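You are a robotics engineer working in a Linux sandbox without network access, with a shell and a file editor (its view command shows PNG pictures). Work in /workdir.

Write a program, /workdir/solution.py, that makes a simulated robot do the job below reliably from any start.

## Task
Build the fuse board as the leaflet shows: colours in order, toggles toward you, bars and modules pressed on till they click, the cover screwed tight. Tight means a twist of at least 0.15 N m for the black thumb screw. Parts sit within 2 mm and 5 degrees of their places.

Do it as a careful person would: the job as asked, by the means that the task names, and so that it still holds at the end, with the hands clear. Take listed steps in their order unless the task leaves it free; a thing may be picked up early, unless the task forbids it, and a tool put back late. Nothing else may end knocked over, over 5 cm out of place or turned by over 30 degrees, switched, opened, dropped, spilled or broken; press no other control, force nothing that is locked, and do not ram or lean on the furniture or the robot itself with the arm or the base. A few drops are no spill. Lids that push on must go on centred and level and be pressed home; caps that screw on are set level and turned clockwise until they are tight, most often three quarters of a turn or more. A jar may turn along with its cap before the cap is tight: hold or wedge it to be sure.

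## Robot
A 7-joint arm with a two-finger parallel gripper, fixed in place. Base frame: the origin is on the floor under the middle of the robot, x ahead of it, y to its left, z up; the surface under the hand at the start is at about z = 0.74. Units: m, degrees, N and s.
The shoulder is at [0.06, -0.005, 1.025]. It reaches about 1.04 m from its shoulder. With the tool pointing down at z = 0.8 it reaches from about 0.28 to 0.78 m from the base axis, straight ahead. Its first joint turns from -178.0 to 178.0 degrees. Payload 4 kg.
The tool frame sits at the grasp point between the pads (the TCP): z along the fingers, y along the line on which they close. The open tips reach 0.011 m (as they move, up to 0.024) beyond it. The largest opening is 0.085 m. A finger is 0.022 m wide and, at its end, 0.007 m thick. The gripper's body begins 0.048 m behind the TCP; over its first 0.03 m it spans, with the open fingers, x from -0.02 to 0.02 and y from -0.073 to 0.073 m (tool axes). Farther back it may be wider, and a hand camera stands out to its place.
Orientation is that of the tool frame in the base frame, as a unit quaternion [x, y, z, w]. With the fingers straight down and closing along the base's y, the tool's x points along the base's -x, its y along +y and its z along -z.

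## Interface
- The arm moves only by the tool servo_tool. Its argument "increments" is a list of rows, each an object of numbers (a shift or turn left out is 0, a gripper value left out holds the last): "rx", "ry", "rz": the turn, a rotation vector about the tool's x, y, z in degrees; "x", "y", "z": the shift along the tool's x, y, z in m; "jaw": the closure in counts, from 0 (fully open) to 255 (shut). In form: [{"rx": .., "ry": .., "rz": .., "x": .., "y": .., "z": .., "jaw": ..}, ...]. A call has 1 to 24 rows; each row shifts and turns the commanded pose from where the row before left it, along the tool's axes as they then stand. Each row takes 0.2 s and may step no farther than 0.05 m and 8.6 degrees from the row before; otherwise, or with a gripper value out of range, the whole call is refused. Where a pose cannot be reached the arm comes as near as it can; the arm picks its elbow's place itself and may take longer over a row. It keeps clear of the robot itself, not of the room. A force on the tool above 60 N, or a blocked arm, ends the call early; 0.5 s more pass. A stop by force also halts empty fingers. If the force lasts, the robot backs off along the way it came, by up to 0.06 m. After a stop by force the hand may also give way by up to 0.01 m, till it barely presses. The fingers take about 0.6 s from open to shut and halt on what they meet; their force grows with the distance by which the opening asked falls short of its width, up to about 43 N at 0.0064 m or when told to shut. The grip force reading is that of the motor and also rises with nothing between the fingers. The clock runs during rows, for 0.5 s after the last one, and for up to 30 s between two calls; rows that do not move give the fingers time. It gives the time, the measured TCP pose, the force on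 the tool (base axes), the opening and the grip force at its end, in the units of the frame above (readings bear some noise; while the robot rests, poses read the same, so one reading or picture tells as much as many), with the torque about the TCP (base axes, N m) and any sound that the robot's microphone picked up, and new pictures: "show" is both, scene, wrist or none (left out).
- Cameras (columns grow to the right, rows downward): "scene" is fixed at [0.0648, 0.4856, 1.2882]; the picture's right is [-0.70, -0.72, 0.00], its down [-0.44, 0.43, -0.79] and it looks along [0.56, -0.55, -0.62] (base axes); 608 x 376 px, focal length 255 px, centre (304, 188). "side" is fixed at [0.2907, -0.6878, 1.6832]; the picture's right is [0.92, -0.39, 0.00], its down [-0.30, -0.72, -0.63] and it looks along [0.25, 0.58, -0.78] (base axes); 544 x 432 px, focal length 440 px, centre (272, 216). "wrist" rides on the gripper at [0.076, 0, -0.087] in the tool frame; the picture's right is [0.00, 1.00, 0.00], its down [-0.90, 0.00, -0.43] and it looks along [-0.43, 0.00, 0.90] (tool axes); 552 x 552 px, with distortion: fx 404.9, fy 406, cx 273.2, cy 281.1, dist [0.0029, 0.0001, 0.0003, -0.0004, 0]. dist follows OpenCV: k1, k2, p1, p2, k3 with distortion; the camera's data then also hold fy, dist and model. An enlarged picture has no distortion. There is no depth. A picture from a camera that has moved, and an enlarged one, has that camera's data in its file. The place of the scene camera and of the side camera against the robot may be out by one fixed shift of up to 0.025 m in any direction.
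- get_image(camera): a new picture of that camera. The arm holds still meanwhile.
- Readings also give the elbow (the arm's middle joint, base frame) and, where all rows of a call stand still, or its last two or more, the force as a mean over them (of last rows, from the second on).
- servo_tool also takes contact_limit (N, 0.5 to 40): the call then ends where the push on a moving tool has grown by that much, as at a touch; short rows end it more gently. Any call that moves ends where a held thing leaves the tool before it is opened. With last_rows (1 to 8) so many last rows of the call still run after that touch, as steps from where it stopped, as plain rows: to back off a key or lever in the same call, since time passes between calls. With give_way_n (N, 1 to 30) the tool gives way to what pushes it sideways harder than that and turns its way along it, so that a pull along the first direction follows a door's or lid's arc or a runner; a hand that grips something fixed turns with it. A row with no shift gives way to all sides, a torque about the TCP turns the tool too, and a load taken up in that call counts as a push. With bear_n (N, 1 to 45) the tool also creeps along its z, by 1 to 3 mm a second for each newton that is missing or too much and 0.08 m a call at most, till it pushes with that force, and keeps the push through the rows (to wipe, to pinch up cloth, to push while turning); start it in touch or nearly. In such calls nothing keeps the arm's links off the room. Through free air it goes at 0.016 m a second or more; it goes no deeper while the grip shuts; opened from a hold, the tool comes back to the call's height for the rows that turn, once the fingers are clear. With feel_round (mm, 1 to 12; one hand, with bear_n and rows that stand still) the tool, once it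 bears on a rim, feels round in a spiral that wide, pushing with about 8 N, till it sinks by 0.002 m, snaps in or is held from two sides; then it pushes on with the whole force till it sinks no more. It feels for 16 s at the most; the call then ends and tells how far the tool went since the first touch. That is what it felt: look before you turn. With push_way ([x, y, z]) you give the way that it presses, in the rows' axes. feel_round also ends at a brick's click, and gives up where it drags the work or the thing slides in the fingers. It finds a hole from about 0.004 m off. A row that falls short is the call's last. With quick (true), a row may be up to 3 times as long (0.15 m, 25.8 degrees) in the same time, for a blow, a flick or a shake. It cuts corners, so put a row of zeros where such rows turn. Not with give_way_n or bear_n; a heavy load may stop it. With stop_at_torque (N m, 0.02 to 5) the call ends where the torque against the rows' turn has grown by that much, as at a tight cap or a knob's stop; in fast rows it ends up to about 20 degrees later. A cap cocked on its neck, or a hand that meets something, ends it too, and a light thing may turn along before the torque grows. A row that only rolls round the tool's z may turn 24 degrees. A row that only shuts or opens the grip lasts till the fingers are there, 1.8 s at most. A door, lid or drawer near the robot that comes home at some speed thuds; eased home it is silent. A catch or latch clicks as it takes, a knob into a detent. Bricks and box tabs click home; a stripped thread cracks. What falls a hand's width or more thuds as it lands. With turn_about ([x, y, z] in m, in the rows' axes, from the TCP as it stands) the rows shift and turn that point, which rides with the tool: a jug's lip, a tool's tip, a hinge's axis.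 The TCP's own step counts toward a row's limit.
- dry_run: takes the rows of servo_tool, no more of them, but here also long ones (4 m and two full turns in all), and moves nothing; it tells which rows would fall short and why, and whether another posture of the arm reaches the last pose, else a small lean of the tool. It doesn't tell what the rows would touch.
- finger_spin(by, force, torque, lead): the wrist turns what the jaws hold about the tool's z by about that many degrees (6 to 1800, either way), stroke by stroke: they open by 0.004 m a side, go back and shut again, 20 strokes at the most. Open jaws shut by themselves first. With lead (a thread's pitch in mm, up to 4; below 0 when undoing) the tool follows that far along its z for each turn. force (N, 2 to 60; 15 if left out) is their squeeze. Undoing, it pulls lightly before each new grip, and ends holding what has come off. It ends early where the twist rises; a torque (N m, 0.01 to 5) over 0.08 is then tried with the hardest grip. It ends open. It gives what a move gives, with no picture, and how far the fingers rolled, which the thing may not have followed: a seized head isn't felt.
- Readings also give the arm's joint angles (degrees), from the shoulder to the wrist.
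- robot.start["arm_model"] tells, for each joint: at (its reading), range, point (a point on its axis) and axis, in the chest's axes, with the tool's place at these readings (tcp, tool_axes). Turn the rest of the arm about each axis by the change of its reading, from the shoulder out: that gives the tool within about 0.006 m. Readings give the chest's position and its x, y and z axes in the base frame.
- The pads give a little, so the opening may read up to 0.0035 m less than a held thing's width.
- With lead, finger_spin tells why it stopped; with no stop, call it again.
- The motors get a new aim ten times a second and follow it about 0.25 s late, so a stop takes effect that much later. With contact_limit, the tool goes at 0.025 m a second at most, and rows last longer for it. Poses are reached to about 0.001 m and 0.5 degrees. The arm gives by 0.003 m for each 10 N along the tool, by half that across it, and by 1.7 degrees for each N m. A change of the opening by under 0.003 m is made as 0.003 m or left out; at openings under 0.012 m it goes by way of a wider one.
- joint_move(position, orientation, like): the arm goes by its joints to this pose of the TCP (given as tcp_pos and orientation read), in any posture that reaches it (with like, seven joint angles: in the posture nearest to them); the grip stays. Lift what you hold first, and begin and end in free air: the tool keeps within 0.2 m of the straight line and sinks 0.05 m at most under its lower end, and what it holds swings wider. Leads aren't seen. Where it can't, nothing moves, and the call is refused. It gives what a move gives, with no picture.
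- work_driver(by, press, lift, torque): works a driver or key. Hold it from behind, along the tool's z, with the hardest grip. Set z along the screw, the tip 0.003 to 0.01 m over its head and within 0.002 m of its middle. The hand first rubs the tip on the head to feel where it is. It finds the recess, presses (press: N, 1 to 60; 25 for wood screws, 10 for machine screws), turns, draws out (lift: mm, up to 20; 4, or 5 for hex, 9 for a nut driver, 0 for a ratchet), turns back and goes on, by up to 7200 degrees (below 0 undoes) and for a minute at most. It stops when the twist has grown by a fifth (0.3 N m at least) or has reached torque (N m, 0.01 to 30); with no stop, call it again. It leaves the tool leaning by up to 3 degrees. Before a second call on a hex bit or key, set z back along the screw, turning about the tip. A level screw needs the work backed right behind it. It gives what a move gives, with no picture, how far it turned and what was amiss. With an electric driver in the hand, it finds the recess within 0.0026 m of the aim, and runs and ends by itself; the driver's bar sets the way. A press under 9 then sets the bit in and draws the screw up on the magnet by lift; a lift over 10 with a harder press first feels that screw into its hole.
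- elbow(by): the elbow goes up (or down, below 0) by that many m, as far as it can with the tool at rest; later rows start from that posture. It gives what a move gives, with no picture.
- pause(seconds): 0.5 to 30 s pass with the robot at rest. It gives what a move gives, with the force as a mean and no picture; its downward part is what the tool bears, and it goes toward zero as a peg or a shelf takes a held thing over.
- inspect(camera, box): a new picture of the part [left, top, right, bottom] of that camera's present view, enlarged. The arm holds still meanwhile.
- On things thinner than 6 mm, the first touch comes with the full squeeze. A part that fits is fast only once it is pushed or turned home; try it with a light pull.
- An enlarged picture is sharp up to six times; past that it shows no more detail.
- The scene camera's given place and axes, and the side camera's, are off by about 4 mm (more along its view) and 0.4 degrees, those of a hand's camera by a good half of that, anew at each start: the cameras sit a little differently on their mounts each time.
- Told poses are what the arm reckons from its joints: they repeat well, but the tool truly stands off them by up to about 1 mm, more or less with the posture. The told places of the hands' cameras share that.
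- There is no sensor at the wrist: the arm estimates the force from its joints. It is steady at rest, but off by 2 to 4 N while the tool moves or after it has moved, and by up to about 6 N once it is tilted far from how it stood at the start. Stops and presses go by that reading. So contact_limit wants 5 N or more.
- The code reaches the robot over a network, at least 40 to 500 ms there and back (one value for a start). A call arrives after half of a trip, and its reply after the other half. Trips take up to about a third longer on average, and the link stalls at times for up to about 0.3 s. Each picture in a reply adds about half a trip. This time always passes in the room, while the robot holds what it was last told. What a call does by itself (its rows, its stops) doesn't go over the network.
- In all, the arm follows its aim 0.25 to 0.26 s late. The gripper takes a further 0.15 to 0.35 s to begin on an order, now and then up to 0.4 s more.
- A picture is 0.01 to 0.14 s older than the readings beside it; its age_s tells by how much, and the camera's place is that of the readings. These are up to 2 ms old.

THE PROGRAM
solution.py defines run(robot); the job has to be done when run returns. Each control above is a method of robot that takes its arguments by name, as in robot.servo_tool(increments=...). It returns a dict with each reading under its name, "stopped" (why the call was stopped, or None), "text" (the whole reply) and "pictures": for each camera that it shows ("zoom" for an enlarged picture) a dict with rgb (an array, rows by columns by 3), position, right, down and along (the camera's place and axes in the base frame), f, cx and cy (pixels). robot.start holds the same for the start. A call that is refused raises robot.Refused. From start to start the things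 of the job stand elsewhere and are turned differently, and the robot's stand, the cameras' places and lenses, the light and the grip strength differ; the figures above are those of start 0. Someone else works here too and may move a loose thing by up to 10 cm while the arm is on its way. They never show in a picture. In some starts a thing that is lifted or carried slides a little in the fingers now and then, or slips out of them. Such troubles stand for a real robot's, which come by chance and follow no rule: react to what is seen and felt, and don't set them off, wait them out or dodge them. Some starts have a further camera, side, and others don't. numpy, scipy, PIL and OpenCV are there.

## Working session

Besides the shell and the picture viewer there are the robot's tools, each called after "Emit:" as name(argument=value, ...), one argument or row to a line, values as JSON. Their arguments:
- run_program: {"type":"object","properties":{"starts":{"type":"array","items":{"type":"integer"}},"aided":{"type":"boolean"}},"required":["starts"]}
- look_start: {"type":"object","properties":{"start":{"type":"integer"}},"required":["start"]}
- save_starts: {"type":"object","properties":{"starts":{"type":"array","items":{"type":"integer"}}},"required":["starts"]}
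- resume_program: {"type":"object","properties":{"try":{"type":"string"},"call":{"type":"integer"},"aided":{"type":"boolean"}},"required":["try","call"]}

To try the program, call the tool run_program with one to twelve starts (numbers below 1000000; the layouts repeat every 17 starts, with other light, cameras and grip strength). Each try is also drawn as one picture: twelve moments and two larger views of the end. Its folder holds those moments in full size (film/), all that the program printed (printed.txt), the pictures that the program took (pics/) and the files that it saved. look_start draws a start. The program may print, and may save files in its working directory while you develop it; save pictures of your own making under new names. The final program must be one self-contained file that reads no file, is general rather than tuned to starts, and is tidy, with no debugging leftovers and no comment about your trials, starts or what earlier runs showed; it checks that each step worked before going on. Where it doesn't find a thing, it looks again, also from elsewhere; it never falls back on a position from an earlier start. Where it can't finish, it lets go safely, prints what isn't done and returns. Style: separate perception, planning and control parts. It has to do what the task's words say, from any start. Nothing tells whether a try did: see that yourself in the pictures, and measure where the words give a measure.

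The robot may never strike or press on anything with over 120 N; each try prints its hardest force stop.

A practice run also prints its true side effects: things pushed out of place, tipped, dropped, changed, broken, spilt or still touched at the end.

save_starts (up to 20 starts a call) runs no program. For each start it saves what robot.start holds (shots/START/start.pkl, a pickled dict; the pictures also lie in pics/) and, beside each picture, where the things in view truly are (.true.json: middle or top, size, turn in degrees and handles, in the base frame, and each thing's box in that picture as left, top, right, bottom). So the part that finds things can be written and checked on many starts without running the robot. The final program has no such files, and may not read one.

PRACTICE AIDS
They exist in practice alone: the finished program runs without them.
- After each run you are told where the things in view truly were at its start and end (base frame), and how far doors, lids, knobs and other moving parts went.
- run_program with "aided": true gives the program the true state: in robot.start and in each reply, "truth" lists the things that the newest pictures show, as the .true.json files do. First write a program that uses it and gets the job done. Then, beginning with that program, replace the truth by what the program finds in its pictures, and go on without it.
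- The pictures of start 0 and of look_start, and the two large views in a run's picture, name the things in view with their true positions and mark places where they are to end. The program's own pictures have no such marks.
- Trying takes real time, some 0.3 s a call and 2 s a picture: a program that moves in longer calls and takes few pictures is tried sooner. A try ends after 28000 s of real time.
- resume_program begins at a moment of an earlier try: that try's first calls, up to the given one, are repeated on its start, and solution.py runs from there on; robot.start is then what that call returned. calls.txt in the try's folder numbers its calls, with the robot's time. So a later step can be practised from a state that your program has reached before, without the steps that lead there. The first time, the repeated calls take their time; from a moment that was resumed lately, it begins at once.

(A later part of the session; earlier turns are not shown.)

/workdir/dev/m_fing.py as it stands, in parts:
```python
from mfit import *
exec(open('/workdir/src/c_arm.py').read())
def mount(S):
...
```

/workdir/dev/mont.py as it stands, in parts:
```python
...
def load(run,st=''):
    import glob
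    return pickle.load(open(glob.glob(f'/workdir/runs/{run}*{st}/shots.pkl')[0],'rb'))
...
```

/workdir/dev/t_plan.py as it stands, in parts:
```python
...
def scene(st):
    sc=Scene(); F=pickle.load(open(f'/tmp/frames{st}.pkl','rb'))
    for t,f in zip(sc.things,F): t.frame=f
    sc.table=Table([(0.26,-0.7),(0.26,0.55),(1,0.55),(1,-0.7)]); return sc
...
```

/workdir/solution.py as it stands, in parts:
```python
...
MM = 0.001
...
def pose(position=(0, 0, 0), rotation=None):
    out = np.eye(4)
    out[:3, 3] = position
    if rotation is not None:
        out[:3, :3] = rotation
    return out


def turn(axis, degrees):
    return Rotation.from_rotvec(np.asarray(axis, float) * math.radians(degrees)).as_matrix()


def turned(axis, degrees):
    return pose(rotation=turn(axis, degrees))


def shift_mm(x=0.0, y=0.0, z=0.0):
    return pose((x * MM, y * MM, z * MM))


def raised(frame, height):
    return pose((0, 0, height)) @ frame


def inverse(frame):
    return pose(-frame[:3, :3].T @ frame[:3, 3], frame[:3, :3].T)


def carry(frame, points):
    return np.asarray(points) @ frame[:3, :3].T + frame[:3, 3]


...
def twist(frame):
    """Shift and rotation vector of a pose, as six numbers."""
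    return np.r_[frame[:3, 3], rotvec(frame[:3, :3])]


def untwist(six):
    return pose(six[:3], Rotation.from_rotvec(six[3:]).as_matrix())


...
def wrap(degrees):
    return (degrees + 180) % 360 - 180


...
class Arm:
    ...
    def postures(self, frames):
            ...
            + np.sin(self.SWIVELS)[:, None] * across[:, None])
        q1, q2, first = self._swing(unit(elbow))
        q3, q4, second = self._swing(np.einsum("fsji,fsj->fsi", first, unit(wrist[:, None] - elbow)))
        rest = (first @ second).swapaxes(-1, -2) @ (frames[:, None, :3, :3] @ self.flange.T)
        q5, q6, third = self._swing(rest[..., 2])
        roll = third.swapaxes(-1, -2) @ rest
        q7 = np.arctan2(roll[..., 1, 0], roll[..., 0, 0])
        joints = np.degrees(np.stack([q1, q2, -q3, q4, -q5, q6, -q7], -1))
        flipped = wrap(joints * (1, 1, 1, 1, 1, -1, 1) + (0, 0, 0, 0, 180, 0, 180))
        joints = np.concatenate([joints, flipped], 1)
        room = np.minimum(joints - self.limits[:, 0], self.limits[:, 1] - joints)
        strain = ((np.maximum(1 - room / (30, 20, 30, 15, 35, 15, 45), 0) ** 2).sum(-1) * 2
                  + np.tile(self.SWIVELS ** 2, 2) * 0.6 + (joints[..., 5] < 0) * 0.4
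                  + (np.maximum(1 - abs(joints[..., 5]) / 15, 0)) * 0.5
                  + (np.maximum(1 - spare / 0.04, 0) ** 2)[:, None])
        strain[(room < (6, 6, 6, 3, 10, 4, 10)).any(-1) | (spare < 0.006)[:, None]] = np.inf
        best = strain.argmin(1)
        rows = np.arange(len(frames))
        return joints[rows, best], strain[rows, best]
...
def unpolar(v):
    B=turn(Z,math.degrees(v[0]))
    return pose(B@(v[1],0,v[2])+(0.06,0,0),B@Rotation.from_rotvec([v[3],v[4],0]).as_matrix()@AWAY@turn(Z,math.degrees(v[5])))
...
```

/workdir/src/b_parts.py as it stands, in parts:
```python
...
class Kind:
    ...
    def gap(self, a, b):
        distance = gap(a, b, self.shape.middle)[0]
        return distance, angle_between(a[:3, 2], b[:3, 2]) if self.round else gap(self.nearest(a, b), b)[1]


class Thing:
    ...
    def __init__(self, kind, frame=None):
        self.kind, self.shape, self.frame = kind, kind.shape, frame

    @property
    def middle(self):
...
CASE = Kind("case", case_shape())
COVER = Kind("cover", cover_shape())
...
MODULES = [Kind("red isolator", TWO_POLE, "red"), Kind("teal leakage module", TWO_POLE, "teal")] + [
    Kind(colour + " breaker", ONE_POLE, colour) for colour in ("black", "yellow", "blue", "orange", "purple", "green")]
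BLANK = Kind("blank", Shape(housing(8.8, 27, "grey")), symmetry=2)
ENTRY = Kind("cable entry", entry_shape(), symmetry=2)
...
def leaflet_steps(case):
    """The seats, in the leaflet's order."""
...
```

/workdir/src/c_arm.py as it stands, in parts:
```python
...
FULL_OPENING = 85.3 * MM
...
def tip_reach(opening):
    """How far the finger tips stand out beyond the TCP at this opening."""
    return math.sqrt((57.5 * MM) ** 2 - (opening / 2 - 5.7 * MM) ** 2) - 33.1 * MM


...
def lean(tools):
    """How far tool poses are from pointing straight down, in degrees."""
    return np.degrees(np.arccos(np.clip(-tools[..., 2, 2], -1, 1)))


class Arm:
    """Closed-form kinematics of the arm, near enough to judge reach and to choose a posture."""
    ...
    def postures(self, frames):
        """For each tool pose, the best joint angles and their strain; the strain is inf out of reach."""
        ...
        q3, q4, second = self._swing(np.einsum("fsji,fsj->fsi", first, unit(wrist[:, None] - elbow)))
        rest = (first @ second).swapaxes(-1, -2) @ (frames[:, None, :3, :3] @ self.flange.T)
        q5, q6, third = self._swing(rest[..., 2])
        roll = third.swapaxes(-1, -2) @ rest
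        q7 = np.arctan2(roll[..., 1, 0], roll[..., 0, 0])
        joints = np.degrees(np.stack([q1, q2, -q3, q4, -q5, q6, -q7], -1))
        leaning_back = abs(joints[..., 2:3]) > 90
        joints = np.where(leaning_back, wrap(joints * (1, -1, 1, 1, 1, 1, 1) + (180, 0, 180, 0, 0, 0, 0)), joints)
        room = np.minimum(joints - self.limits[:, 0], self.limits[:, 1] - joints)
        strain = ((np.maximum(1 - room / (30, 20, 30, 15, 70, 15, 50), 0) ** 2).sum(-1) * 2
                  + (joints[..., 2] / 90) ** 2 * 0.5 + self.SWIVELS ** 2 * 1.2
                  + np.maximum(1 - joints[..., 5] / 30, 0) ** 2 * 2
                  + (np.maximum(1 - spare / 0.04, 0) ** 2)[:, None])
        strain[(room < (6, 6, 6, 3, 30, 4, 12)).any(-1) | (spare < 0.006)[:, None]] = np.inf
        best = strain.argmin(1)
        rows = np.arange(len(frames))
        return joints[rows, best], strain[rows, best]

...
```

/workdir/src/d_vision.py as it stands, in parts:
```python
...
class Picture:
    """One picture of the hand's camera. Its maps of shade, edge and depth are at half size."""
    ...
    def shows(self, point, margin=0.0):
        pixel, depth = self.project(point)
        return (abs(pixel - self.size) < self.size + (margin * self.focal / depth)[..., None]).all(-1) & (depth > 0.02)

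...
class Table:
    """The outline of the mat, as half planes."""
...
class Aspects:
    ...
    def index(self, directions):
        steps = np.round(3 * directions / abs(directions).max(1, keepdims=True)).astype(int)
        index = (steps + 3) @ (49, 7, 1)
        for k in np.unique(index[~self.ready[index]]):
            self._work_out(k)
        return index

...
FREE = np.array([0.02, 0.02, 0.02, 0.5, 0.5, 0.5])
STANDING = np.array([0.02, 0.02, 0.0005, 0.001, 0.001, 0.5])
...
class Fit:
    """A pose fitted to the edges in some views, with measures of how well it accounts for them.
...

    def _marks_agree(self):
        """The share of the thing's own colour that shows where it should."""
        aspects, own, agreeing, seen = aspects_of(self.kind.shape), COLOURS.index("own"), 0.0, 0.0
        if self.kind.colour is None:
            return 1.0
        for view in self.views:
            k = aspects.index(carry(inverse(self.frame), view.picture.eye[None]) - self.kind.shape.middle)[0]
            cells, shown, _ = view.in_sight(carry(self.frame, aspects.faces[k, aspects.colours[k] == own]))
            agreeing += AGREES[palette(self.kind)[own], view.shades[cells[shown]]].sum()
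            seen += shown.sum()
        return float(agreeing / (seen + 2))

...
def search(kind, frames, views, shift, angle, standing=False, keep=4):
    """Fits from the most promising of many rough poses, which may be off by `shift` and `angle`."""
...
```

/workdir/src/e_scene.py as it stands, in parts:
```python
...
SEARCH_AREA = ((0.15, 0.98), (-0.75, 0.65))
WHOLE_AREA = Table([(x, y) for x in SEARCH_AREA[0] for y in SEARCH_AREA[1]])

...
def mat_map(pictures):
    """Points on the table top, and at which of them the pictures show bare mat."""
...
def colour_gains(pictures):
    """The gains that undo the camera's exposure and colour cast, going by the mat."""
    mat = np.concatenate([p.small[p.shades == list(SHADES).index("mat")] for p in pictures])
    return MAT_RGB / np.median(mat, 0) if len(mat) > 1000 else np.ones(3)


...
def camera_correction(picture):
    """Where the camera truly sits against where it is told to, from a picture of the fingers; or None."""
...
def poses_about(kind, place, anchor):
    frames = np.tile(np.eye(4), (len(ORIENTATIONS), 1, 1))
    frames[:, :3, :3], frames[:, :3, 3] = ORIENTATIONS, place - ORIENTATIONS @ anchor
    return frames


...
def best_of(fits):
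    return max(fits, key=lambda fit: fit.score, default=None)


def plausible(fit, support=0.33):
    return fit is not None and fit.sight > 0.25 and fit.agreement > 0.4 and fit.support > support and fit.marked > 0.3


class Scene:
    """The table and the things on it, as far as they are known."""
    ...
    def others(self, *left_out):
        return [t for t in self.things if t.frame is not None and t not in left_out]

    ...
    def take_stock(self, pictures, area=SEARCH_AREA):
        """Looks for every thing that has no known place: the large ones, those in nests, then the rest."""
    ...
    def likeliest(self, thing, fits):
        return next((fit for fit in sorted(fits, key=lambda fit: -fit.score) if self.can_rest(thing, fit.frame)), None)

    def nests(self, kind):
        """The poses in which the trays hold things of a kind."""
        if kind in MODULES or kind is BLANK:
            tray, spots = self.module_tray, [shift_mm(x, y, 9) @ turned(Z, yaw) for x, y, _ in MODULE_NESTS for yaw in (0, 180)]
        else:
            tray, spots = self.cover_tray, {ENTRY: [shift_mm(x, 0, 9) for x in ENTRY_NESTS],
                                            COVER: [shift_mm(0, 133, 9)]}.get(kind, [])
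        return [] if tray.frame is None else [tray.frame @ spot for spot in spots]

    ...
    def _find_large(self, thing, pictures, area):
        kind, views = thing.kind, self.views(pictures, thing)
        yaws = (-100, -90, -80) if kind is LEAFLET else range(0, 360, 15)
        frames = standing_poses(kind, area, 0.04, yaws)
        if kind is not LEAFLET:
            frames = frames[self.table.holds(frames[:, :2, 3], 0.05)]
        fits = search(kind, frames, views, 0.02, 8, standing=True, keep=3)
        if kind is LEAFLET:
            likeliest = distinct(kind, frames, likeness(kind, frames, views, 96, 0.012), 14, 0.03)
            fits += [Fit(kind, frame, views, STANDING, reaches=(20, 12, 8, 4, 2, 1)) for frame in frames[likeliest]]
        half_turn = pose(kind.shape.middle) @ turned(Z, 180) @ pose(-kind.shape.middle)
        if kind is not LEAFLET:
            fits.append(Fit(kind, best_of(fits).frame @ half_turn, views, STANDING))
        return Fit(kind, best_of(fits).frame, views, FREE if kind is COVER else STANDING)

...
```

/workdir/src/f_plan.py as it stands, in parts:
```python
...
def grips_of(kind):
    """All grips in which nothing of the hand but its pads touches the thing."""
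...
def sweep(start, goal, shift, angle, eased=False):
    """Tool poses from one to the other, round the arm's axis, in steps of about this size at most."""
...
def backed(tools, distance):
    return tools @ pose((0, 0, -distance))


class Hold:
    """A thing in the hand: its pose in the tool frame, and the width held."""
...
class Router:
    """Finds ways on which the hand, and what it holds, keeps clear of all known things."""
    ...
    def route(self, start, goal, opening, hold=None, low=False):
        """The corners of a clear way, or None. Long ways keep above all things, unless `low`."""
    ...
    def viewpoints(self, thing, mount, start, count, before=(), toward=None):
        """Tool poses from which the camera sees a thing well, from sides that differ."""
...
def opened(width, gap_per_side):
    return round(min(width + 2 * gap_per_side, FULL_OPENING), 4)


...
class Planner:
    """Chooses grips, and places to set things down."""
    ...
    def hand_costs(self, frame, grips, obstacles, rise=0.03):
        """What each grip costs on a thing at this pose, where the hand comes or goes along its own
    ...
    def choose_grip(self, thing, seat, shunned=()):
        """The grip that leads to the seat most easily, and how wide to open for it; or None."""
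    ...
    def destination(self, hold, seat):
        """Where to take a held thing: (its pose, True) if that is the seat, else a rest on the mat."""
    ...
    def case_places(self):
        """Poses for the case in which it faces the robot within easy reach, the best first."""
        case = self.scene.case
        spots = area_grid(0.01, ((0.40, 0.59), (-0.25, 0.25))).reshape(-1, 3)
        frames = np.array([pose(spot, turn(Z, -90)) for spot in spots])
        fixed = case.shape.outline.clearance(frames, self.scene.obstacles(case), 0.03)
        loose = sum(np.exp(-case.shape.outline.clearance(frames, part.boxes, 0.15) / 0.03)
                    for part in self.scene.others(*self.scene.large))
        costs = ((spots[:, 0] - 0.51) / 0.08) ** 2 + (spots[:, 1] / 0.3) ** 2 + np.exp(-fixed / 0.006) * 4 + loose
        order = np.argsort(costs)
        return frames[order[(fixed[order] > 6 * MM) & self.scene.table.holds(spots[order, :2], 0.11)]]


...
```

```bash
cd /workdir && python - <<'EOF'
p='src/c_arm.py'; s=open(p).read()
s=s.replace('''        room = np.minimum(joints - self''','''        flipped = wrap(joints * (1, 1, 1, 1, 1, -1, 1) + (0, 0, 0, 0, 180, 0, 180))
        joints = np.where(abs(joints[..., 4:5]) > 125, flipped, joints)
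        room = np.minimum(joints - self''')
s=s.replace("(30, 20, 30, 15, 70, 15, 50)","(30, 20, 30, 15, 60, 15, 50)")
s=s.replace("+ np.maximum(1 - joints[..., 5] / 30, 0) ** 2 * 2","+ np.clip(1 - joints[..., 5] / 30, 0, 1) ** 2 * 1.5")
open(p,'w').write(s)

p='src/e_scene.py'; s=open(p).read()
s=s.replace('''    def nests(self, kind):''','''    def refine(self, thing, pictures):
        """Fits a thing afresh in close pictures of where it was last seen; None if it is not there."""
        kind, views = thing.kind, self.views(pictures, thing)
        if kind in (CASE, COVER):
            slack = STANDING if kind is CASE else FREE
            fits = [Fit(kind, thing.frame, views, slack), Fit(kind, thing.frame, views, slack, reaches=WIDE_REACHES)]
            return self.likeliest(thing, [fit for fit in fits if plausible(fit, 0.4)])
        fit = Fit(kind, thing.frame, views)
        if not plausible(fit, CONVINCING):
            frames = np.concatenate([poses_about(kind, thing.middle, kind.shape.middle), [thing.frame]])
            fit = self.likeliest(thing, [fit] + search(kind, frames, views, 0.004 + 0.08 * kind.shape.radius, 14))
        if fit is not None:
            fit = best_of([fit] + [Fit(kind, fit.frame @ twin, views) for twin in look_alikes(kind)])
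        return fit if plausible(fit, 0.42) else None

    def touch_up(self, pictures, *left_out):
        """Improves the poses of the other parts that these pictures happen to show well."""
        for thing in self.others(*left_out, *self.large):
            if not thing.seated and sum(picture.shows(thing.middle) for picture in pictures) > 1:
                fit = Fit(thing.kind, thing.frame, self.views(pictures, thing), FREE / 5)
                if plausible(fit, CONVINCING) and fit.sight > 0.8:
                    thing.frame = fit.frame

    def nests(self, kind):''')
s=s.replace('''def plausible(fit''','''def look_alikes(kind):
    """Turns after which a part looks nearly, but not quite, the same."""
    turns = {ENTRY: [turn(Y, angle) for angle in (90, 180, 270)], BLANK: [turn(X, 180)]}.get(kind, [])
    turns = [turn(Z, 180)] if kind in MODULES else turns
    return [pose(kind.shape.middle - rotation @ kind.shape.middle, rotation) for rotation in turns]


def plausible(fit''')
s=s.replace('''WHOLE_AREA =''','''CONVINCING = 0.62
WIDE_REACHES = (16, 10, 6, 4, 2.5, 1.5, 0.8, 0.5)
WHOLE_AREA =''')
s=s.replace("reaches=(20, 12, 8, 4, 2, 1)","reaches=WIDE_REACHES")
open(p,'w').write(s)

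p='src/b_parts.py'; s=open(p).read()
s=s.replace("        self.kind, self.shape, self.frame = kind, kind.shape, frame\n","        self.kind, self.shape, self.frame = kind, kind.shape, frame\n        self.seated = None\n")
open(p,'w').write(s)

p='src/d_vision.py'; s=open(p).read()
s=s.replace('''    def _marks_agree(self):''','''    def as_seen_in(self, picture):
        """The pose with the small shift that suits one picture, as the arm stood for it."""
        k = next((k for k, view in enumerate(self.views) if view.picture is picture), None)
        return self.frame if k is None else pose(self.state[6 + 3 * k:9 + 3 * k]) @ self.frame

    def _marks_agree(self):''')
open(p,'w').write(s)
EOF
cat > src/g_control.py <<'EOF'


# ======================================================================================
# Control: the hand and its camera
# ======================================================================================

JAW_STEP = 0.334 * MM
MOST_ROWS = 24


class Setback(Exception):
    """Something did not go as planned; the step may be tried again."""


class Lost(Setback):
    """The held thing has left the hand."""


class Hand:
    """Moves the tool by poses, and keeps the latest readings."""

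    def __init__(self, robot):
        self.robot, self.hold = robot, None
        self.clicks = 0
        self.note(robot.start)
        self.aim = self.tool

    def note(self, reply):
        self.tool = pose(reply["tcp_pos"], Rotation.from_quat(reply["orientation"]).as_matrix())
        self.opening, self.force = reply["gripper_width"], np.array(reply["wrist_force"])
        self.stopped, self.text = reply.get("stopped"), reply.get("text", "")
        self.clicks += "click" in str(reply.get("sound", "")).lower()
        if self.hold:
            self.hold.thing.frame = self.tool @ self.hold.frame
        return reply

    def servo(self, tools, opening=None, **options):
        """Steps through commanded poses; False if the arm stopped or fell short."""
        for first in range(0, len(tools), MOST_ROWS):
            rows = []
            for tool in tools[first:first + MOST_ROWS]:
                step = twist(inverse(self.aim) @ tool)
                rows.append(dict(zip(("x", "y", "z", "rx", "ry", "rz"), np.r_[step[:3], np.degrees(step[3:])].tolist())))
                self.aim = tool
            if opening is not None:
                rows[0]["jaw"] = int(np.clip(round((FULL_OPENING - opening) / JAW_STEP), 0, 255))
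            self.note(self.robot.servo_tool(increments=rows, **options))
            distance, angle = gap(self.aim, self.tool)
            astray = distance > 0.015 or angle > 5
            if self.stopped or astray:
                self.aim = self.tool
            self.check_hold()
            if self.stopped or astray:
                return False
        return True

    def check_hold(self):
        if self.hold and self.opening < self.hold.width - 5.5 * MM:
            self.hold = None
            raise Lost("it slipped out of the fingers")

    def line(self, goal, step=0.015, **options):
        """Goes straight to a commanded pose."""
        start = self.aim
        change = twist(inverse(start) @ goal)
        count = math.ceil(max(np.linalg.norm(change[:3]) / step, np.linalg.norm(change[3:]) / 0.1, 1e-3))
        return self.servo([start @ untwist(change * (k + 1) / count) for k in range(count)], **options)

    def feel(self, shift, limit=8.0, step=0.004, **options):
        """Moves by a shift in the base frame until something pushes back; True if nothing did."""
        return self.line(pose(shift) @ self.aim, step, contact_limit=limit, **options)

    def settle(self, goal, within=0.3 * MM, tries=4):
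        """Brings the measured pose onto the goal, against the joints' friction."""
        for _ in range(tries):
            distance, angle = gap(self.tool, goal)
            if distance < within and angle < 0.25:
                break
            if not self.line(goal @ inverse(self.tool) @ self.aim, 0.004, contact_limit=12):
                return False
        return True

    def follow(self, corners, opening=None, pace=1.0):
        """Travels by way of the corners of a route."""
        starts = [self.aim] + corners[:-1]
        tools = np.concatenate([sweep(a, b, 0.034 * pace, 7.5 * pace, eased=True) for a, b in zip(starts, corners)])
        return self.servo(tools, opening) and gap(self.tool, corners[-1]) < (0.005, 0)

    def jump(self, goal, joints):
        """Goes by the joints, which also sets the arm's posture."""
        try:
            self.note(self.robot.joint_move(position=goal[:3, 3].tolist(), like=joints.tolist(),
                                            orientation=Rotation.from_matrix(goal[:3, :3]).as_quat().tolist()))
        except self.robot.Refused:
            return False
        self.aim = self.tool if self.stopped else goal
        self.check_hold()
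        return not self.stopped

    def set_opening(self, opening):
        self.servo([self.aim], opening)

    def release(self, opening):
        self.hold = None
        self.set_opening(opening)


class Camera:
    """Takes enlarged pictures with the hand's camera, and corrects its told place."""

    def __init__(self, hand):
        self.hand, self.correction, self.gains = hand, np.eye(4), 1.0
        self.lens = hand.robot.start["pictures"]["wrist"]
        self.told_mount = inverse(hand.tool) @ self.told(self.lens)

    @staticmethod
    def told(data):
        left, _, right = np.linalg.svd(np.c_[data["right"], data["down"], data["along"]])
        return pose(data["position"], left @ right)

    @property
    def mount(self):
        return self.told_mount @ self.correction

    def snap(self, target=None, radius=None):
        """A picture of the whole view, or of so much of it as shows a sphere round the target."""
        size = len(self.lens["rgb"])
        middle, half = np.full(2, size / 2), size // 2
        if target is not None:
            local = carry(inverse(self.hand.tool @ self.mount), target)
            middle = local[:2] / max(local[2], 0.02) * self.lens["f"] + (self.lens["cx"], self.lens["cy"])
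            half = int(np.clip(radius / max(local[2], 0.02) * self.lens["f"], size / 10, size // 2))
        left, top = (int(value) for value in np.clip(middle - half, 0, size - 2 * half))
        reply = self.hand.note(self.hand.robot.inspect(camera="wrist", box=[left, top, left + 2 * half, top + 2 * half]))
        self.hand.check_hold()
        data = reply["pictures"]["zoom"]
        self.told_mount = inverse(self.hand.tool) @ self.told(data)
        return Picture(np.ascontiguousarray(data["rgb"]), self.told(data) @ self.correction, data["f"],
                       (data["cx"] - 0.5, data["cy"] - 0.5), self.hand.tool, self.hand.opening, self.gains)
EOF
cat > src/h_job.py <<'EOF'


# ======================================================================================
# Control: going, looking and handling
# ======================================================================================

STAND_OFF = 0.035
IN_HAND = np.array([0.004, 0.0003, 0.004, 0.01, 0.15, 0.01])
CASE_SLACK = np.array([0.003, 0.003, 0.0006, 0.002, 0.002, 0.02])


class Worker:
    """Looks for things, takes them up and sets them down."""

    def __init__(self, robot):
        self.hand, self.arm, self.scene = Hand(robot), Arm(robot.start), Scene()
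        self.camera, self.router = Camera(self.hand), Router(self.arm, self.scene)
        self.planner = Planner(self.router)

    # ---- going

    def travel(self, goal, opening=None, low=False):
        hand = self.hand
        widest = max(hand.opening, opening or 0)
        corners = self.router.route(hand.aim, goal, widest, hand.hold, low)
        if corners is None:
            raise Setback("no clear way")
        if not hand.follow(corners, opening, 0.5 if low else 1.0):
            raise Setback("the arm fell short")

    def overhead(self, bearing, radius, height, slant):
        """The tool pose that has the camera at this place, looking down and outward by the slant."""
        camera = pose(turn(Z, bearing) @ (radius, 0, height) + ARM_AXIS, turn(Z, bearing) @ turn(Y, -slant) @ np.c_[-Y, -X, -Z])
        return camera @ inverse(self.camera.mount)

    # ---- looking

    def survey(self):
        """Sweeps the camera over the whole table, and takes stock of what is on it."""
        hand, camera = self.hand, self.camera
        side = 1 if hand.tool[1, 3] > 0 else -1
        stations = ([(side * bearing, 0.44, 1.17, 3) for bearing in (45, 22, 0, -22, -45)]
                    + [(side * bearing, 0.69, 1.15, 0) for bearing in (-42, -21, 0, 21, 42)] + [(0, 0.56, 1.17, 26)])
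        first = self.overhead(*stations[0])
        hand.jump(first, self.arm.postures(first)[0][0])
        pictures = []
        for station in stations:
            hand.follow([self.overhead(*station)], FULL_OPENING)
            pictures.append(camera.snap())
        self.calibrate(pictures)
        pictures = [Picture(p.rgb, p.frame @ camera.correction, p.focal, p.centre, p.tool, p.opening, camera.gains) for p in pictures]
        grid, bare = mat_map(pictures[:-1])
        self.scene.table = Table(grid[bare][:, :2])
        self.scene.take_stock(pictures)

    def calibrate(self, pictures):
        """Finds the camera's colour cast from the mat, and its true place from the finger pads."""
        self.camera.gains = colour_gains(pictures)
        for bearing in (0, 25, -25):
            self.hand.follow(list(unpolar([math.radians(bearing), 0.36, 0.95, 0, 0, 0])), 0.045)
            self.hand.set_opening(0.045)
            correction = camera_correction(self.camera.snap(carry(self.hand.tool, (0, 0, 0.005)), 0.04))
            if correction is not None:
                self.camera.correction = correction
                return

    def examine(self, thing, count=3):
        """Looks closely at a thing from several sides; returns the pictures."""
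        pictures = []
        for tool in self.router.viewpoints(thing, self.camera.mount, self.hand.aim, count):
            self.travel(tool, FULL_OPENING)
            pictures.append(self.camera.snap(thing.middle, thing.shape.radius + 0.018))
        fit = self.scene.refine(thing, pictures)
        if fit is None:
            thing.frame = None
            raise Setback("it is not where it was")
        thing.frame = fit.frame
        self.scene.touch_up(pictures, thing)
        return pictures

    def feel_hold(self, picture):
        """Finds how the held thing truly sits in the fingers."""
        hold = self.hand.hold
        thing, views = hold.thing, self.scene.views([picture], hold.thing)
        pads = picture.tool @ pose((0, 0, 0.01))
        guesses = [picture.tool @ shift_mm(x, 0, z) @ hold.frame for x, z in ((0, 0), (2.5, 0), (-2.5, 0), (0, 3))]
        fit = best_of([Fit(thing.kind, guess, views, IN_HAND, pads) for guess in guesses])
        hold.frame, thing.frame = inverse(picture.tool) @ fit.as_seen_in(picture), fit.as_seen_in(picture)
        return fit

    # ---- handling

    def pick(self, thing, grip, opening, pictures):
        """Takes a thing by a grip, after a last look from just above it."""
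        hand, frame, width = self.hand, grip.frames[0], grip.widths[0]
        self.travel(backed(thing.frame @ frame, STAND_OFF), opening)
        picture = self.camera.snap(thing.middle, thing.shape.radius + 0.012)
        fit = Fit(thing.kind, thing.frame, self.scene.views(pictures + [picture], thing), FREE / 4)
        tool = fit.as_seen_in(picture) @ frame
        thing.frame = fit.frame
        if opening - width < 3 * MM:
            self.scoop(tool)
        else:
            hand.settle(backed(tool, 0.03), 0.5 * MM, 2)
            hand.feel(0.03 * tool[:3, 2])
        hand.set_opening(max(width - 8 * MM, 0))
        if not -5 * MM < hand.opening - width < 2.5 * MM:
            hand.set_opening(opening)
            hand.line(backed(hand.aim, STAND_OFF))
            raise Setback("the fingers did not close on it")
        held = inverse(hand.tool) @ tool @ inverse(frame)
        held[1, 3] = inverse(frame)[1, 3]
        hand.hold = Hold(thing, held, width)
        hand.line(raised(hand.aim, 0.012 if thing.kind is CASE else 0.03), 0.008)

    def scoop(self, tool):
        """Gets the fingers round a thing that barely fits: one finger goes down beside it and pushes it along."""
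        hand = self.hand
        pivot = pose((0, FULL_OPENING / 2, tip_reach(FULL_OPENING)))

        def canted(aside, angle):
            return tool @ pose((0, aside, 0)) @ pivot @ turned(X, angle) @ inverse(pivot)

        hand.settle(backed(canted(3 * MM, 10), 0.025), 0.5 * MM, 2)
        hand.feel(0.025 * tool[:3, 2])
        offset = hand.aim @ inverse(canted(3 * MM, 10))
        steps = [(1, 10), (-1, 10), (-2.5, 10), (-3, 8), (-3.5, 6), (-4, 4), (-4.5, 2), (-5, 0)]
        hand.servo([offset @ canted(aside * MM, angle) for aside, angle in steps], contact_limit=10)

    def put_down(self, frame):
        """Lowers the held thing to a pose until it touches, lets go and draws back."""
        hand, hold = self.hand, self.hand.hold
        tool = frame @ inverse(hold.frame)
        self.travel(raised(tool, 0.012), low=hold.thing.kind is CASE)
        hand.feel(-0.009 * Z, 10)
        hand.feel(-0.006 * Z, 6, 0.6 * MM)
        self.let_go()

    def let_go(self):
        hand, hold = self.hand, self.hand.hold
        hand.release(self.planner.widest(hand.tool, hold.width, self.router.obstacles(hold.thing)))
        hand.line(backed(hand.aim, STAND_OFF), 0.01)


# ======================================================================================
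# The job
# ======================================================================================

class Builder(Worker):
    """Builds the board, step by step."""

    def square_case(self):
        case = self.scene.case
        pictures = self.examine(case, 2)
        grips, obstacles = grips_of(CASE), self.router.obstacles(case)
        place = self.planner.case_places()[0]
        costs = grips.costs + sum(self.planner.hand_costs(frame, grips, obstacles) for frame in (case.frame, place))
        grip = grips[costs.argmin()]
        self.pick(case, grip, opened(grip.widths[0], 7 * MM), pictures)
        self.put_down(place)
        self.examine(case, 3)

    def fit_part(self, seat):
        for _ in range(5):
            thing = next(t for t in self.scene.things if t.kind is seat.kind and not t.seated)
            pictures = self.examine(thing)
            grip, opening = self.planner.choose_grip(thing, seat)
            self.pick(thing, grip, opening, pictures)
            self.feel_hold(self.camera.snap(thing.middle, thing.shape.radius + 0.006))
            frame, home = self.planner.destination(self.hand.hold, seat)
            if not home:
                self.put_down(frame)
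                continue
            self.insert(seat, inverse(self.scene.case.frame) @ frame)
            thing.seated = seat
            return

    def line_up(self, place, height):
        """Hovers with the held thing over its place in the case; returns the tool pose for home."""
        hand, case, thing = self.hand, self.scene.case, self.hand.hold.thing
        self.travel(raised(case.frame @ place @ inverse(hand.hold.frame), height))
        for _ in range(2):
            picture = self.camera.snap(thing.middle, max(thing.shape.radius + 0.02, 0.06))
            self.feel_hold(picture)
            fit = Fit(CASE, case.frame, self.scene.views([picture], case), CASE_SLACK, case.frame @ place)
            tool = fit.as_seen_in(picture) @ place @ inverse(hand.hold.frame)
            hand.settle(raised(tool, height))
        return tool

    def insert(self, seat, place):
        hand = self.hand
        tool = self.line_up(place, seat.depth + 0.005)
        hand.feel((tool[2, 3] - hand.tool[2, 3] + 0.004) * Z, 7)
        hand.feel(-0.008 * Z, 7, 0.5 * MM)
        hand.feel(-0.012 * Z, 35, 0.5 * MM)
        self.let_go()

    def build(self):
        self.survey()
        self.square_case()
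        for seat in leaflet_steps(self.scene.case):
            self.fit_part(seat)


def run(robot):
    Builder(robot).build()
EOF
cat > dev/hooks.py <<'EOF'


# ---------------------------------------------------------------- dev hooks
import pickle,sys,time,traceback,os
cv2.setNumThreads(1)
np.set_printoptions(precision=1,suppress=True,linewidth=200)
LOG=open('log.txt','w',buffering=1); DEV=dict(calls=0,ref=None,t=0,npic=0,b=None)
KN={'stopped','text','time','tcp_pos','orientation','wrist_force','moment','gripper_width','grip_force','joint angles','elbow','chest position','chest axes','pictures',"joints allow a turn about the tool's z of",'truth'}
def log(*a): print(*a,file=LOG)
def six(T): t=twist(T); return np.r_[t[:3]*1000,np.degrees(t[3:])].round(1)
def ypr(T): return None if T is None else np.r_[T[:3,3]*1000,Rotation.from_matrix(T[:3,:3]).as_euler('ZYX',degrees=True)].round(1)
class Spy:
    def __init__(s,r): s._r=r; s.start=r.start; s.Refused=r.Refused
    def __getattr__(s,n):
        f=getattr(s._r,n)
        def g(**k):
            DEV['calls']+=1
            try: r=f(**k)
            except s.Refused as e: log('   REFUSED',n,e); raise
            DEV['t']=r.get('time'); DEV['last']=r
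            if n=='inspect': DEV['npic']+=1; return r
            if 'tcp_pos' not in r: log('   ',n,r.get('text')); return r
            T=pose(r['tcp_pos'],Rotation.from_quat(r['orientation']).as_matrix()); b=DEV['b']
            e=six(inverse(b.hand.aim)@T) if b else 0
            rel='' if DEV['ref'] is None else 'rel'+str(np.r_[b.scene.case.frame[:3,:3].T@(T-DEV['ref'])[:3,3]*1000].round(1))
            log(f"   #{DEV['calls']} {r['time']:.0f}s {n[:5]}{len(k.get('increments',[]))}",{a:v for a,v in k.items() if a not in('increments','position','orientation','like')} or '',(T[:3,3]*1000).round(1),f'e{np.linalg.norm(e[:3]):.1f}/{np.linalg.norm(e[3:]):.1f}',rel,'F',r['wrist_force'],'M',r['moment'],f"w{r['gripper_width']*1000:.1f}",'q',np.round(r['joint angles']).astype(int),r['stopped'] or '',{a:v for a,v in r.items() if a not in KN} or '')
            return r
        return g
def fs(f): return 'None' if f is None else f'{ypr(f.frame)} sight{f.sight:.1f} agr{f.agreement:.2f} new{f.news:.2f} sup{f.support:.2f} mk{f.marked:.2f}'
def hook(cls,name,before=None,after=None):
    if not hasattr(cls,name): return
    f=getattr(cls,name)
    def g(self,*a,**k):
        if before: before(self,*a,**k)
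        try: r=f(self,*a,**k)
        except Setback as e: log(' SETBACK in',name,':',e); raise
        if after: after(self,r,*a,**k)
        return r
    setattr(cls,name,g)
def state(b): return dict(frames=[t.frame for t in b.scene.things],seated=[None if t.seated is None else (t.seated.kind.name,t.seated.place) for t in b.scene.things],table=b.scene.table.planes,corr=b.camera.correction,gains=b.camera.gains,aim=b.hand.aim,start={k:v for k,v in DEV['start'].items() if k!='pictures'},lens={k:v for k,v in b.camera.lens.items() if k!='rgb'},mount=b.camera.told_mount)
def dump(b): pickle.dump(state(b),open(f"state{DEV['calls']}.pkl",'wb'))
def keep(b,p,*a,**k):
    os.makedirs('p',exist_ok=True); p.n=DEV['calls']; sc=DEV['b'].scene; h=DEV['b'].hand.hold
    pickle.dump(dict(png=cv2.imencode('.png',p.rgb,[cv2.IMWRITE_PNG_COMPRESSION,1])[1],args=(p.frame,p.focal,p.centre,p.tool,p.opening,p.gains),frames=[t.frame for t in sc.things],table=sc.table.planes,hold=h and (sc.things.index(h.thing),h.frame)),open(f"p/{p.n}.pkl",'wb'))
def step(b,seat):
    DEV['ref']=None; log(f"== {seat.kind.name} {seat.place[0,3]*1000:.0f} call {DEV['calls']} t {DEV['t']} cpu {time.process_time():.0f} pics {DEV['npic']}"); dump(b)
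hook(Camera,'snap',None,keep)
hook(Builder,'fit_part',step)
hook(Builder,'square_case',lambda b:(log('== case call',DEV['calls']),dump(b)))
hook(Worker,'survey',None,lambda b,r,*a,**k:[log('  ',t.kind.name,ypr(t.frame)) for t in b.scene.things]+[log('corr',six(b.camera.correction))])
hook(Scene,'refine',None,lambda s,r,t,p:log(' refine',t.kind.name,[q.n for q in p],ypr(t.frame),'->',fs(r)))
hook(Worker,'pick',lambda b,t,g,o,*a:log(' pick',t.kind.name,ypr(g.frames[0]),f'w{g.widths[0]*1000:.0f} c{g.costs[0]:.1f} open{o*1000:.0f} lean{lean(t.frame@g.frames[0]):.0f}'))
def _h0(b,*a,**k): DEV['h']=b.hand.hold.frame.copy()
hook(Worker,'feel_hold',_h0,lambda b,r,*a,**k:log(' hold',DEV['calls'],six(b.hand.hold.frame@inverse(DEV['h'])),'' if r is None else f'sup{r.support:.2f} agr{r.agreement:.2f} spread{(r.spread[:3]*1000).round(2).tolist()}'))
hook(Worker,'put_down',lambda b,f,*a,**k:log(' put_down',ypr(f),f'lean{lean(f@inverse(b.hand.hold.frame)):.0f}'))
def _lu(b,r,place,*a,**k):
    DEV['ref']=r; log(' line_up',six(inverse(b.scene.case.frame@place)@r@b.hand.hold.frame),f'lean{lean(r):.0f}')
hook(Builder,'line_up',None,_lu)
def restore(robot,path):
    s=pickle.load(open(path,'rb')); robot.start=dict(s['start'],**{k:v for k,v in robot.start.items() if k!='pictures'}); robot.start['pictures']={'wrist':dict(s['lens'],rgb=np.zeros((552,552,3),np.uint8))}
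    DEV['start']=robot.start; b=DEV['b']=Builder(robot); b.camera.correction,b.camera.gains,b.camera.told_mount,b.hand.aim=s['corr'],s['gains'],s['mount'],s['aim']
    b.scene.table=Table([(0,0),(0,1),(1,0)]); b.scene.table.planes=s['table']; b.seats=getattr(b,'seats',None) or leaflet_steps(b.scene.case)
    for t,f,z in zip(b.scene.things,s['frames'],s['seated']):
        t.frame=f; t.seated=z and min((q for q in b.seats if q.kind.name==z[0]),key=lambda q:abs(q.place[0,3]-z[1][0,3]))
    DEV['calls']=int(path.split('state')[-1][:-4]); return b
def run(robot):
    robot=Spy(robot); DEV['start']=robot.start
    try: main(robot)
    except Exception: log(traceback.format_exc()); print(traceback.format_exc()[-300:])
    import resource; log('END calls',DEV['calls'],'t',DEV['t'],'cpu',round(time.process_time()),'pics',DEV['npic'],'MB',resource.getrusage(0).ru_maxrss//1024)
def main(robot):
    b=DEV['b']=Builder(robot); b.build()
EOF
cat > mk.sh <<'EOF'
#!/bin/bash
# dev build: mk.sh [extra files]; final build: mk.sh final
cd /workdir
if [ "$1" = final ]; then cat src/*.py > solution.py; else cat src/*.py dev/hooks.py "$@" > solution.py; fi
python -m pyflakes solution.py 2>/dev/null | grep -v -e redefinition -e "imported but unused" | head; python -m py_compile solution.py
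EOF
chmod +x mk.sh; python dev/t_plan.py "[17]" v | tail -6; python dev/t_plan.py "range(18,34)"
```

```text
    blank [768. 149.] tilt0: [w45 c0.6 r0.72 lean15 roll101 -> seat r0.46 lean15 roll69]  2.3
    blank [819. 189.] tilt90: [w64 c0.8 r0.78 lean15 roll5 -> [327. 348.] r0.47 lean15 roll-60] [w54 c0.8 r0.47 lean45 roll30 -> seat r0.47 lean45 roll-113]  3.5
    comb [393. 178.] tilt91: NO GRIP 0.4
    cover [ 736. -386.] tilt0: [w14 c0.7 r0.79 lean45 roll-114 -> seat r0.48 lean45 roll-95]  0.7
    thumb screw [547. 274.] tilt1: [w25 c1.7 r0.56 lean1 roll-88 -> seat r0.43 lean0 roll-83]  7.4
    thumb screw [569. 109.] tilt4: [w25 c1.7 r0.52 lean4 roll-64 -> seat r0.47 lean0 roll66]  7.0
18 case [ 673.5 -137.    -7.7] -> [ 500. -120.] 19 0.0
    comb [433. 255.] tilt93: NO GRIP 0.4
    thumb screw [553. 109.] tilt89: NO GRIP 3.4
19 case [561.3 -16.8  -3.8] -> [570. -10.] 4 0.0
20 case [ 594.1 -133.   -10.3] -> [ 520. -110.] 19 0.0
21 case [521.1 -40.1  -2.7] -> [450. -70.] 24 0.0
    comb [447. 310.] tilt91: NO GRIP 0.2
22 case [555.6  30.1 -89.9] -> [500.  40.] 19 0.0
    comb [434. 276.] tilt74: NO GRIP 0.2
    thumb screw [393. 231.] tilt169: NO GRIP 3.1
23 case [ 586.4 -113.     5.9] -> [490. -70.] 85 0.0
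    comb [499. 271.] tilt93: NO GRIP 0.2
24 case [565.8 -24.9  12.9] -> [460. -30.] 39 0.0
25 case [605.4 -20.4 -90.1] -> [500. -20.] 55 0.0
26 case [619.7  18.7  -0.8] -> [420. -20.] 17 0.0
27 case [ 496.7 -122.8  166.7] -> [ 540. -120.] 24 0.0
28 case [ 633.7  -70.8 -158. ] -> [510. -80.] 53 0.0
    comb [426. 155.] tilt92: NO GRIP 0.2
29 case [ 609.9 -144.5   -5.4] -> [ 510. -130.] 38 0.0Traceback (most recent call last):
  File "/workdir/dev/t_plan.py", line 11, in <module>
    pc=pl.case_places(); print(st,'case',ypr(sc.case.frame)[[0,1,3]],'->',ypr(pc[0])[:2],len(pc),round(time.time()-t0,1)); sc.case.frame=pc[0]
                                                                              ~~^^^
IndexError: index 0 is out of bounds for axis 0 with size 0
```

```bash
cd /workdir && sed -i 's/costs = ((spots\[:, 0\] - 0.51) \/ 0.08)/costs = ((spots[:, 0] - 0.55) \/ 0.05)/' src/f_plan.py && ./mk.sh && python dev/t_plan.py "[25]" v
```

```text
25 case [605.4 -20.4 -90.1] -> [540. -20.] 55 0.0
    blue bar [ 506. -248.] tilt1: [w14 c0.5 r0.51 lean1 roll-119 -> seat r0.53 lean0 roll94]  1.5
    green bar [ 474. -455.] tilt95: [w84 c1.6 r0.61 lean10 roll-116 -> [353. 484.] r0.57 lean0 roll88] [w84 c2.1 r0.57 lean60 roll-93 -> seat r0.54 lean30 roll-8]  2.5
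    cable entry [ 554. -429.] tilt1: [w14 c0.4 r0.65 lean1 roll49 -> seat r0.57 lean0 roll-83]  1.7
    cable entry [ 554. -237.] tilt1: [w14 c0.4 r0.55 lean1 roll64 -> seat r0.56 lean0 roll91]  1.4
    cable entry [ 553. -365.] tilt1: [w14 c0.4 r0.61 lean1 roll54 -> seat r0.56 lean0 roll85]  1.5
    cable entry [ 554. -301.] tilt1: [w14 c0.4 r0.58 lean1 roll59 -> seat r0.57 lean0 roll79]  1.4
    red isolator [719. 398.] tilt0: [w36 c1.0 r0.75 lean15 roll32 -> seat r0.44 lean15 roll9]  1.2
    teal leakage module [719. 324.] tilt0: [w45 c0.3 r0.73 lean15 roll115 -> seat r0.46 lean15 roll93]  1.1
    black breaker [605. 363.] tilt0: [w45 c0.5 r0.65 lean0 roll123 -> seat r0.46 lean0 roll90]  1.1
    yellow breaker [605. 222.] tilt0: [w45 c0.5 r0.59 lean0 roll112 -> seat r0.46 lean0 roll88]  1.1
    blue breaker [605. 269.] tilt0: [w45 c0.5 r0.61 lean0 roll116 -> seat r0.46 lean0 roll86]  1.1
    orange breaker [605. 175.] tilt0: [w45 c0.5 r0.57 lean0 roll107 -> seat r0.46 lean0 roll83]  1.1
    purple breaker [605. 410.] tilt0: [w45 c0.5 r0.68 lean0 roll-53 -> seat r0.46 lean0 roll-99]  1.0
    green breaker [605. 316.] tilt0: [w45 c0.5 r0.63 lean0 roll120 -> seat r0.47 lean0 roll79]  1.1
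    blank [713. 148.] tilt90: [w45 c1.2 r0.64 lean45 roll18 -> seat r0.47 lean45 roll75]  2.0
    blank [769. 254.] tilt91: [w64 c0.8 r0.75 lean16 roll24 -> [ 342. -290.] r0.44 lean15 roll-78] [w54 c0.8 r0.44 lean45 roll13 -> seat r0.48 lean45 roll-106]  3.5
    comb [519. 348.] tilt0: [w30 c1.1 r0.57 lean0 roll38 -> seat r0.42 lean0 roll-4]  0.7
    cover [ 684. -333.] tilt0: [w14 c0.7 r0.72 lean15 roll64 -> seat r0.51 lean15 roll89]  0.7
    thumb screw [465. 372.] tilt3: [w25 c1.7 r0.55 lean3 roll23 -> seat r0.47 lean0 roll103]  6.7
    thumb screw [429. 179.] tilt2: [w25 c1.7 r0.41 lean2 roll71 -> seat r0.48 lean0 roll-107]  6.8
```

Emit:
run_program(
  starts=[25],
)

```text
start 25: the program ran to its end; ended at 8 s after 3 calls; force stops 0; side effects: none; picture: runs/011_start25/film.png
truly, at the start (base frame, m): fuse board case middle [0.605, -0.02, 0.784], turned -90.0 degrees; black cable entry middle [0.554, -0.237, 0.762], turned -90.0 degrees; black cable entry middle [0.554, -0.301, 0.762], turned -90.0 degrees; black cable entry middle [0.554, -0.365, 0.762], turned -90.0 degrees; black cable entry middle [0.554, -0.429, 0.762], turned -90.0 degrees; white fuse board cover middle [0.684, -0.333, 0.776], turned -90.0 degrees; red isolator module middle [0.718, 0.398, 0.789], turned -90.0 degrees; teal leakage module middle [0.718, 0.324, 0.789], turned -90.0 degrees; black breaker module middle [0.604, 0.363, 0.789], turned -90.0 degrees; yellow breaker module middle [0.604, 0.222, 0.789], turned -90.0 degrees; blue breaker module middle [0.604, 0.269, 0.789], turned -90.0 degrees; orange breaker module middle [0.604, 0.175, 0.789], turned -90.0 degrees; purple breaker module middle [0.604, 0.41, 0.789], turned -90.0 degrees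; green breaker module middle [0.604, 0.316, 0.789], turned -90.0 degrees; grey blank module middle [0.712, 0.148, 0.758], turned -90.0 degrees; grey blank module middle [0.768, 0.255, 0.758], turned 4.0 degrees
truly, at the end (base frame, m): fuse board case middle [0.605, -0.02, 0.784], turned -90.0 degrees; black cable entry middle [0.554, -0.237, 0.762], turned -90.0 degrees; black cable entry middle [0.554, -0.301, 0.762], turned -90.0 degrees; black cable entry middle [0.554, -0.365, 0.762], turned -90.0 degrees; black cable entry middle [0.554, -0.429, 0.762], turned -90.0 degrees; white fuse board cover middle [0.684, -0.333, 0.776], turned -90.0 degrees; red isolator module middle [0.718, 0.398, 0.789], turned -90.0 degrees; teal leakage module middle [0.718, 0.324, 0.789], turned -90.0 degrees; black breaker module middle [0.604, 0.363, 0.789], turned -90.0 degrees; yellow breaker module middle [0.604, 0.222, 0.789], turned -90.0 degrees; blue breaker module middle [0.604, 0.269, 0.789], turned -90.0 degrees; orange breaker module middle [0.604, 0.175, 0.789], turned -90.0 degrees; purple breaker module middle [0.604, 0.41, 0.789], turned -90.0 degrees; green breaker module middle [0.604, 0.316, 0.789], turned -90.0 degrees; grey blank module middle [0.712, 0.148, 0.758], turned -90.0 degrees; grey blank module middle [0.768, 0.255, 0.758], turned 4.0 degrees
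= self.hand.note(self.hand.robot.inspect(camera="wrist", box=[left, top, left + 2 * half, top + 2 * half]))
  File "solution.py", line 1748, in note
    self.tool = pose(reply["tcp_pos"], Rotation.from_quat(reply["orientation"]).as_matrix())
                     ~~~~~^^^^^^^^^^^
KeyError: 'tcp_pos'
```

```bash
cd /workdir && python - <<'EOF'
p='src/g_control.py'; s=open(p).read()
old=s[s.index("        reply = self.hand.note(self.hand.robot.inspect"):]
s=s.replace(old,'''        data = self.hand.robot.inspect(camera="wrist", box=[left, top, left + 2 * half, top + 2 * half])["pictures"]["zoom"]
        told = self.told(data)
        self.mounts.append(twist(inverse(self.hand.tool) @ told))
        self.told_mount = untwist(np.median(self.mounts[:15], 0))
        return Picture(np.ascontiguousarray(data["rgb"]), told @ self.correction, data["f"], (data["cx"] - 0.5, data["cy"] - 0.5),
                       told @ inverse(self.told_mount), self.hand.opening, self.gains)
''')
s=s.replace("        self.told_mount = inverse(hand.tool) @ self.told(self.lens)\n","        self.told_mount, self.mounts = inverse(hand.tool) @ self.told(self.lens), []\n")
open(p,'w').write(s)
p='dev/hooks.py'; s=open(p).read()
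s=s.replace("    b.scene.table=Table(","    b.camera.mounts=[twist(s['mount'])]*15; b.scene.table=Table(")
open(p,'w').write(s)
EOF
./mk.sh
```

```text
(no output)
```

Emit:
run_program(
  starts=[25],
)

```text
start 25: the program ran to its end; ended at 274 s after 148 calls; force stops 0; side effects: none; picture: runs/012_start25/film.png
truly, at the start (base frame, m): fuse board case middle [0.605, -0.02, 0.784], turned -90.0 degrees; black cable entry middle [0.554, -0.237, 0.762], turned -90.0 degrees; black cable entry middle [0.554, -0.301, 0.762], turned -90.0 degrees; black cable entry middle [0.554, -0.365, 0.762], turned -90.0 degrees; black cable entry middle [0.554, -0.429, 0.762], turned -90.0 degrees; white fuse board cover middle [0.684, -0.333, 0.776], turned -90.0 degrees; red isolator module middle [0.718, 0.398, 0.789], turned -90.0 degrees; teal leakage module middle [0.718, 0.324, 0.789], turned -90.0 degrees; black breaker module middle [0.604, 0.363, 0.789], turned -90.0 degrees; yellow breaker module middle [0.604, 0.222, 0.789], turned -90.0 degrees; blue breaker module middle [0.604, 0.269, 0.789], turned -90.0 degrees; orange breaker module middle [0.604, 0.175, 0.789], turned -90.0 degrees; purple breaker module middle [0.604, 0.41, 0.789], turned -90.0 degrees; green breaker module middle [0.604, 0.316, 0.789], turned -90.0 degrees; grey blank module middle [0.712, 0.148, 0.758], turned -90.0 degrees; grey blank module middle [0.768, 0.255, 0.758], turned 4.0 degrees
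truly, at the end (base frame, m): fuse board case middle [0.54, -0.022, 0.784], turned -90.0 degrees; black cable entry middle [0.554, -0.237, 0.762], turned -90.0 degrees; black cable entry middle [0.554, -0.301, 0.762], turned -90.0 degrees; black cable entry middle [0.554, -0.365, 0.762], turned -90.0 degrees; black cable entry middle [0.623, 0.069, 0.781], turned -90.0 degrees; white fuse board cover middle [0.684, -0.333, 0.776], turned -90.0 degrees; red isolator module middle [0.718, 0.398, 0.789], turned -90.0 degrees; teal leakage module middle [0.718, 0.324, 0.789], turned -90.0 degrees; black breaker module middle [0.604, 0.363, 0.789], turned -90.0 degrees; yellow breaker module middle [0.604, 0.222, 0.789], turned -90.0 degrees; blue breaker module middle [0.604, 0.269, 0.789], turned -90.0 degrees; orange breaker module middle [0.604, 0.175, 0.789], turned -90.0 degrees; purple breaker module middle [0.604, 0.41, 0.789], turned -90.0 degrees; green breaker module middle [0.604, 0.316, 0.789], turned -90.0 degrees; grey blank module middle [0.711, 0.147, 0.757], turned -90.0 degrees; grey blank module middle [0.768, 0.255, 0.758], turned 4.0 degrees
y", line 2024, in fit_part
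    pictures = self.examine(thing)
  File "solution.py", line 1929, in examine
    self.travel(tool, FULL_OPENING)
    ~~~~~~~~~~~^^^^^^^^^^^^^^^^^^^^
  File "solution.py", line 1887, in travel
    raise Setback("the arm fell short")
<run_path>.Setback: the arm fell short
```

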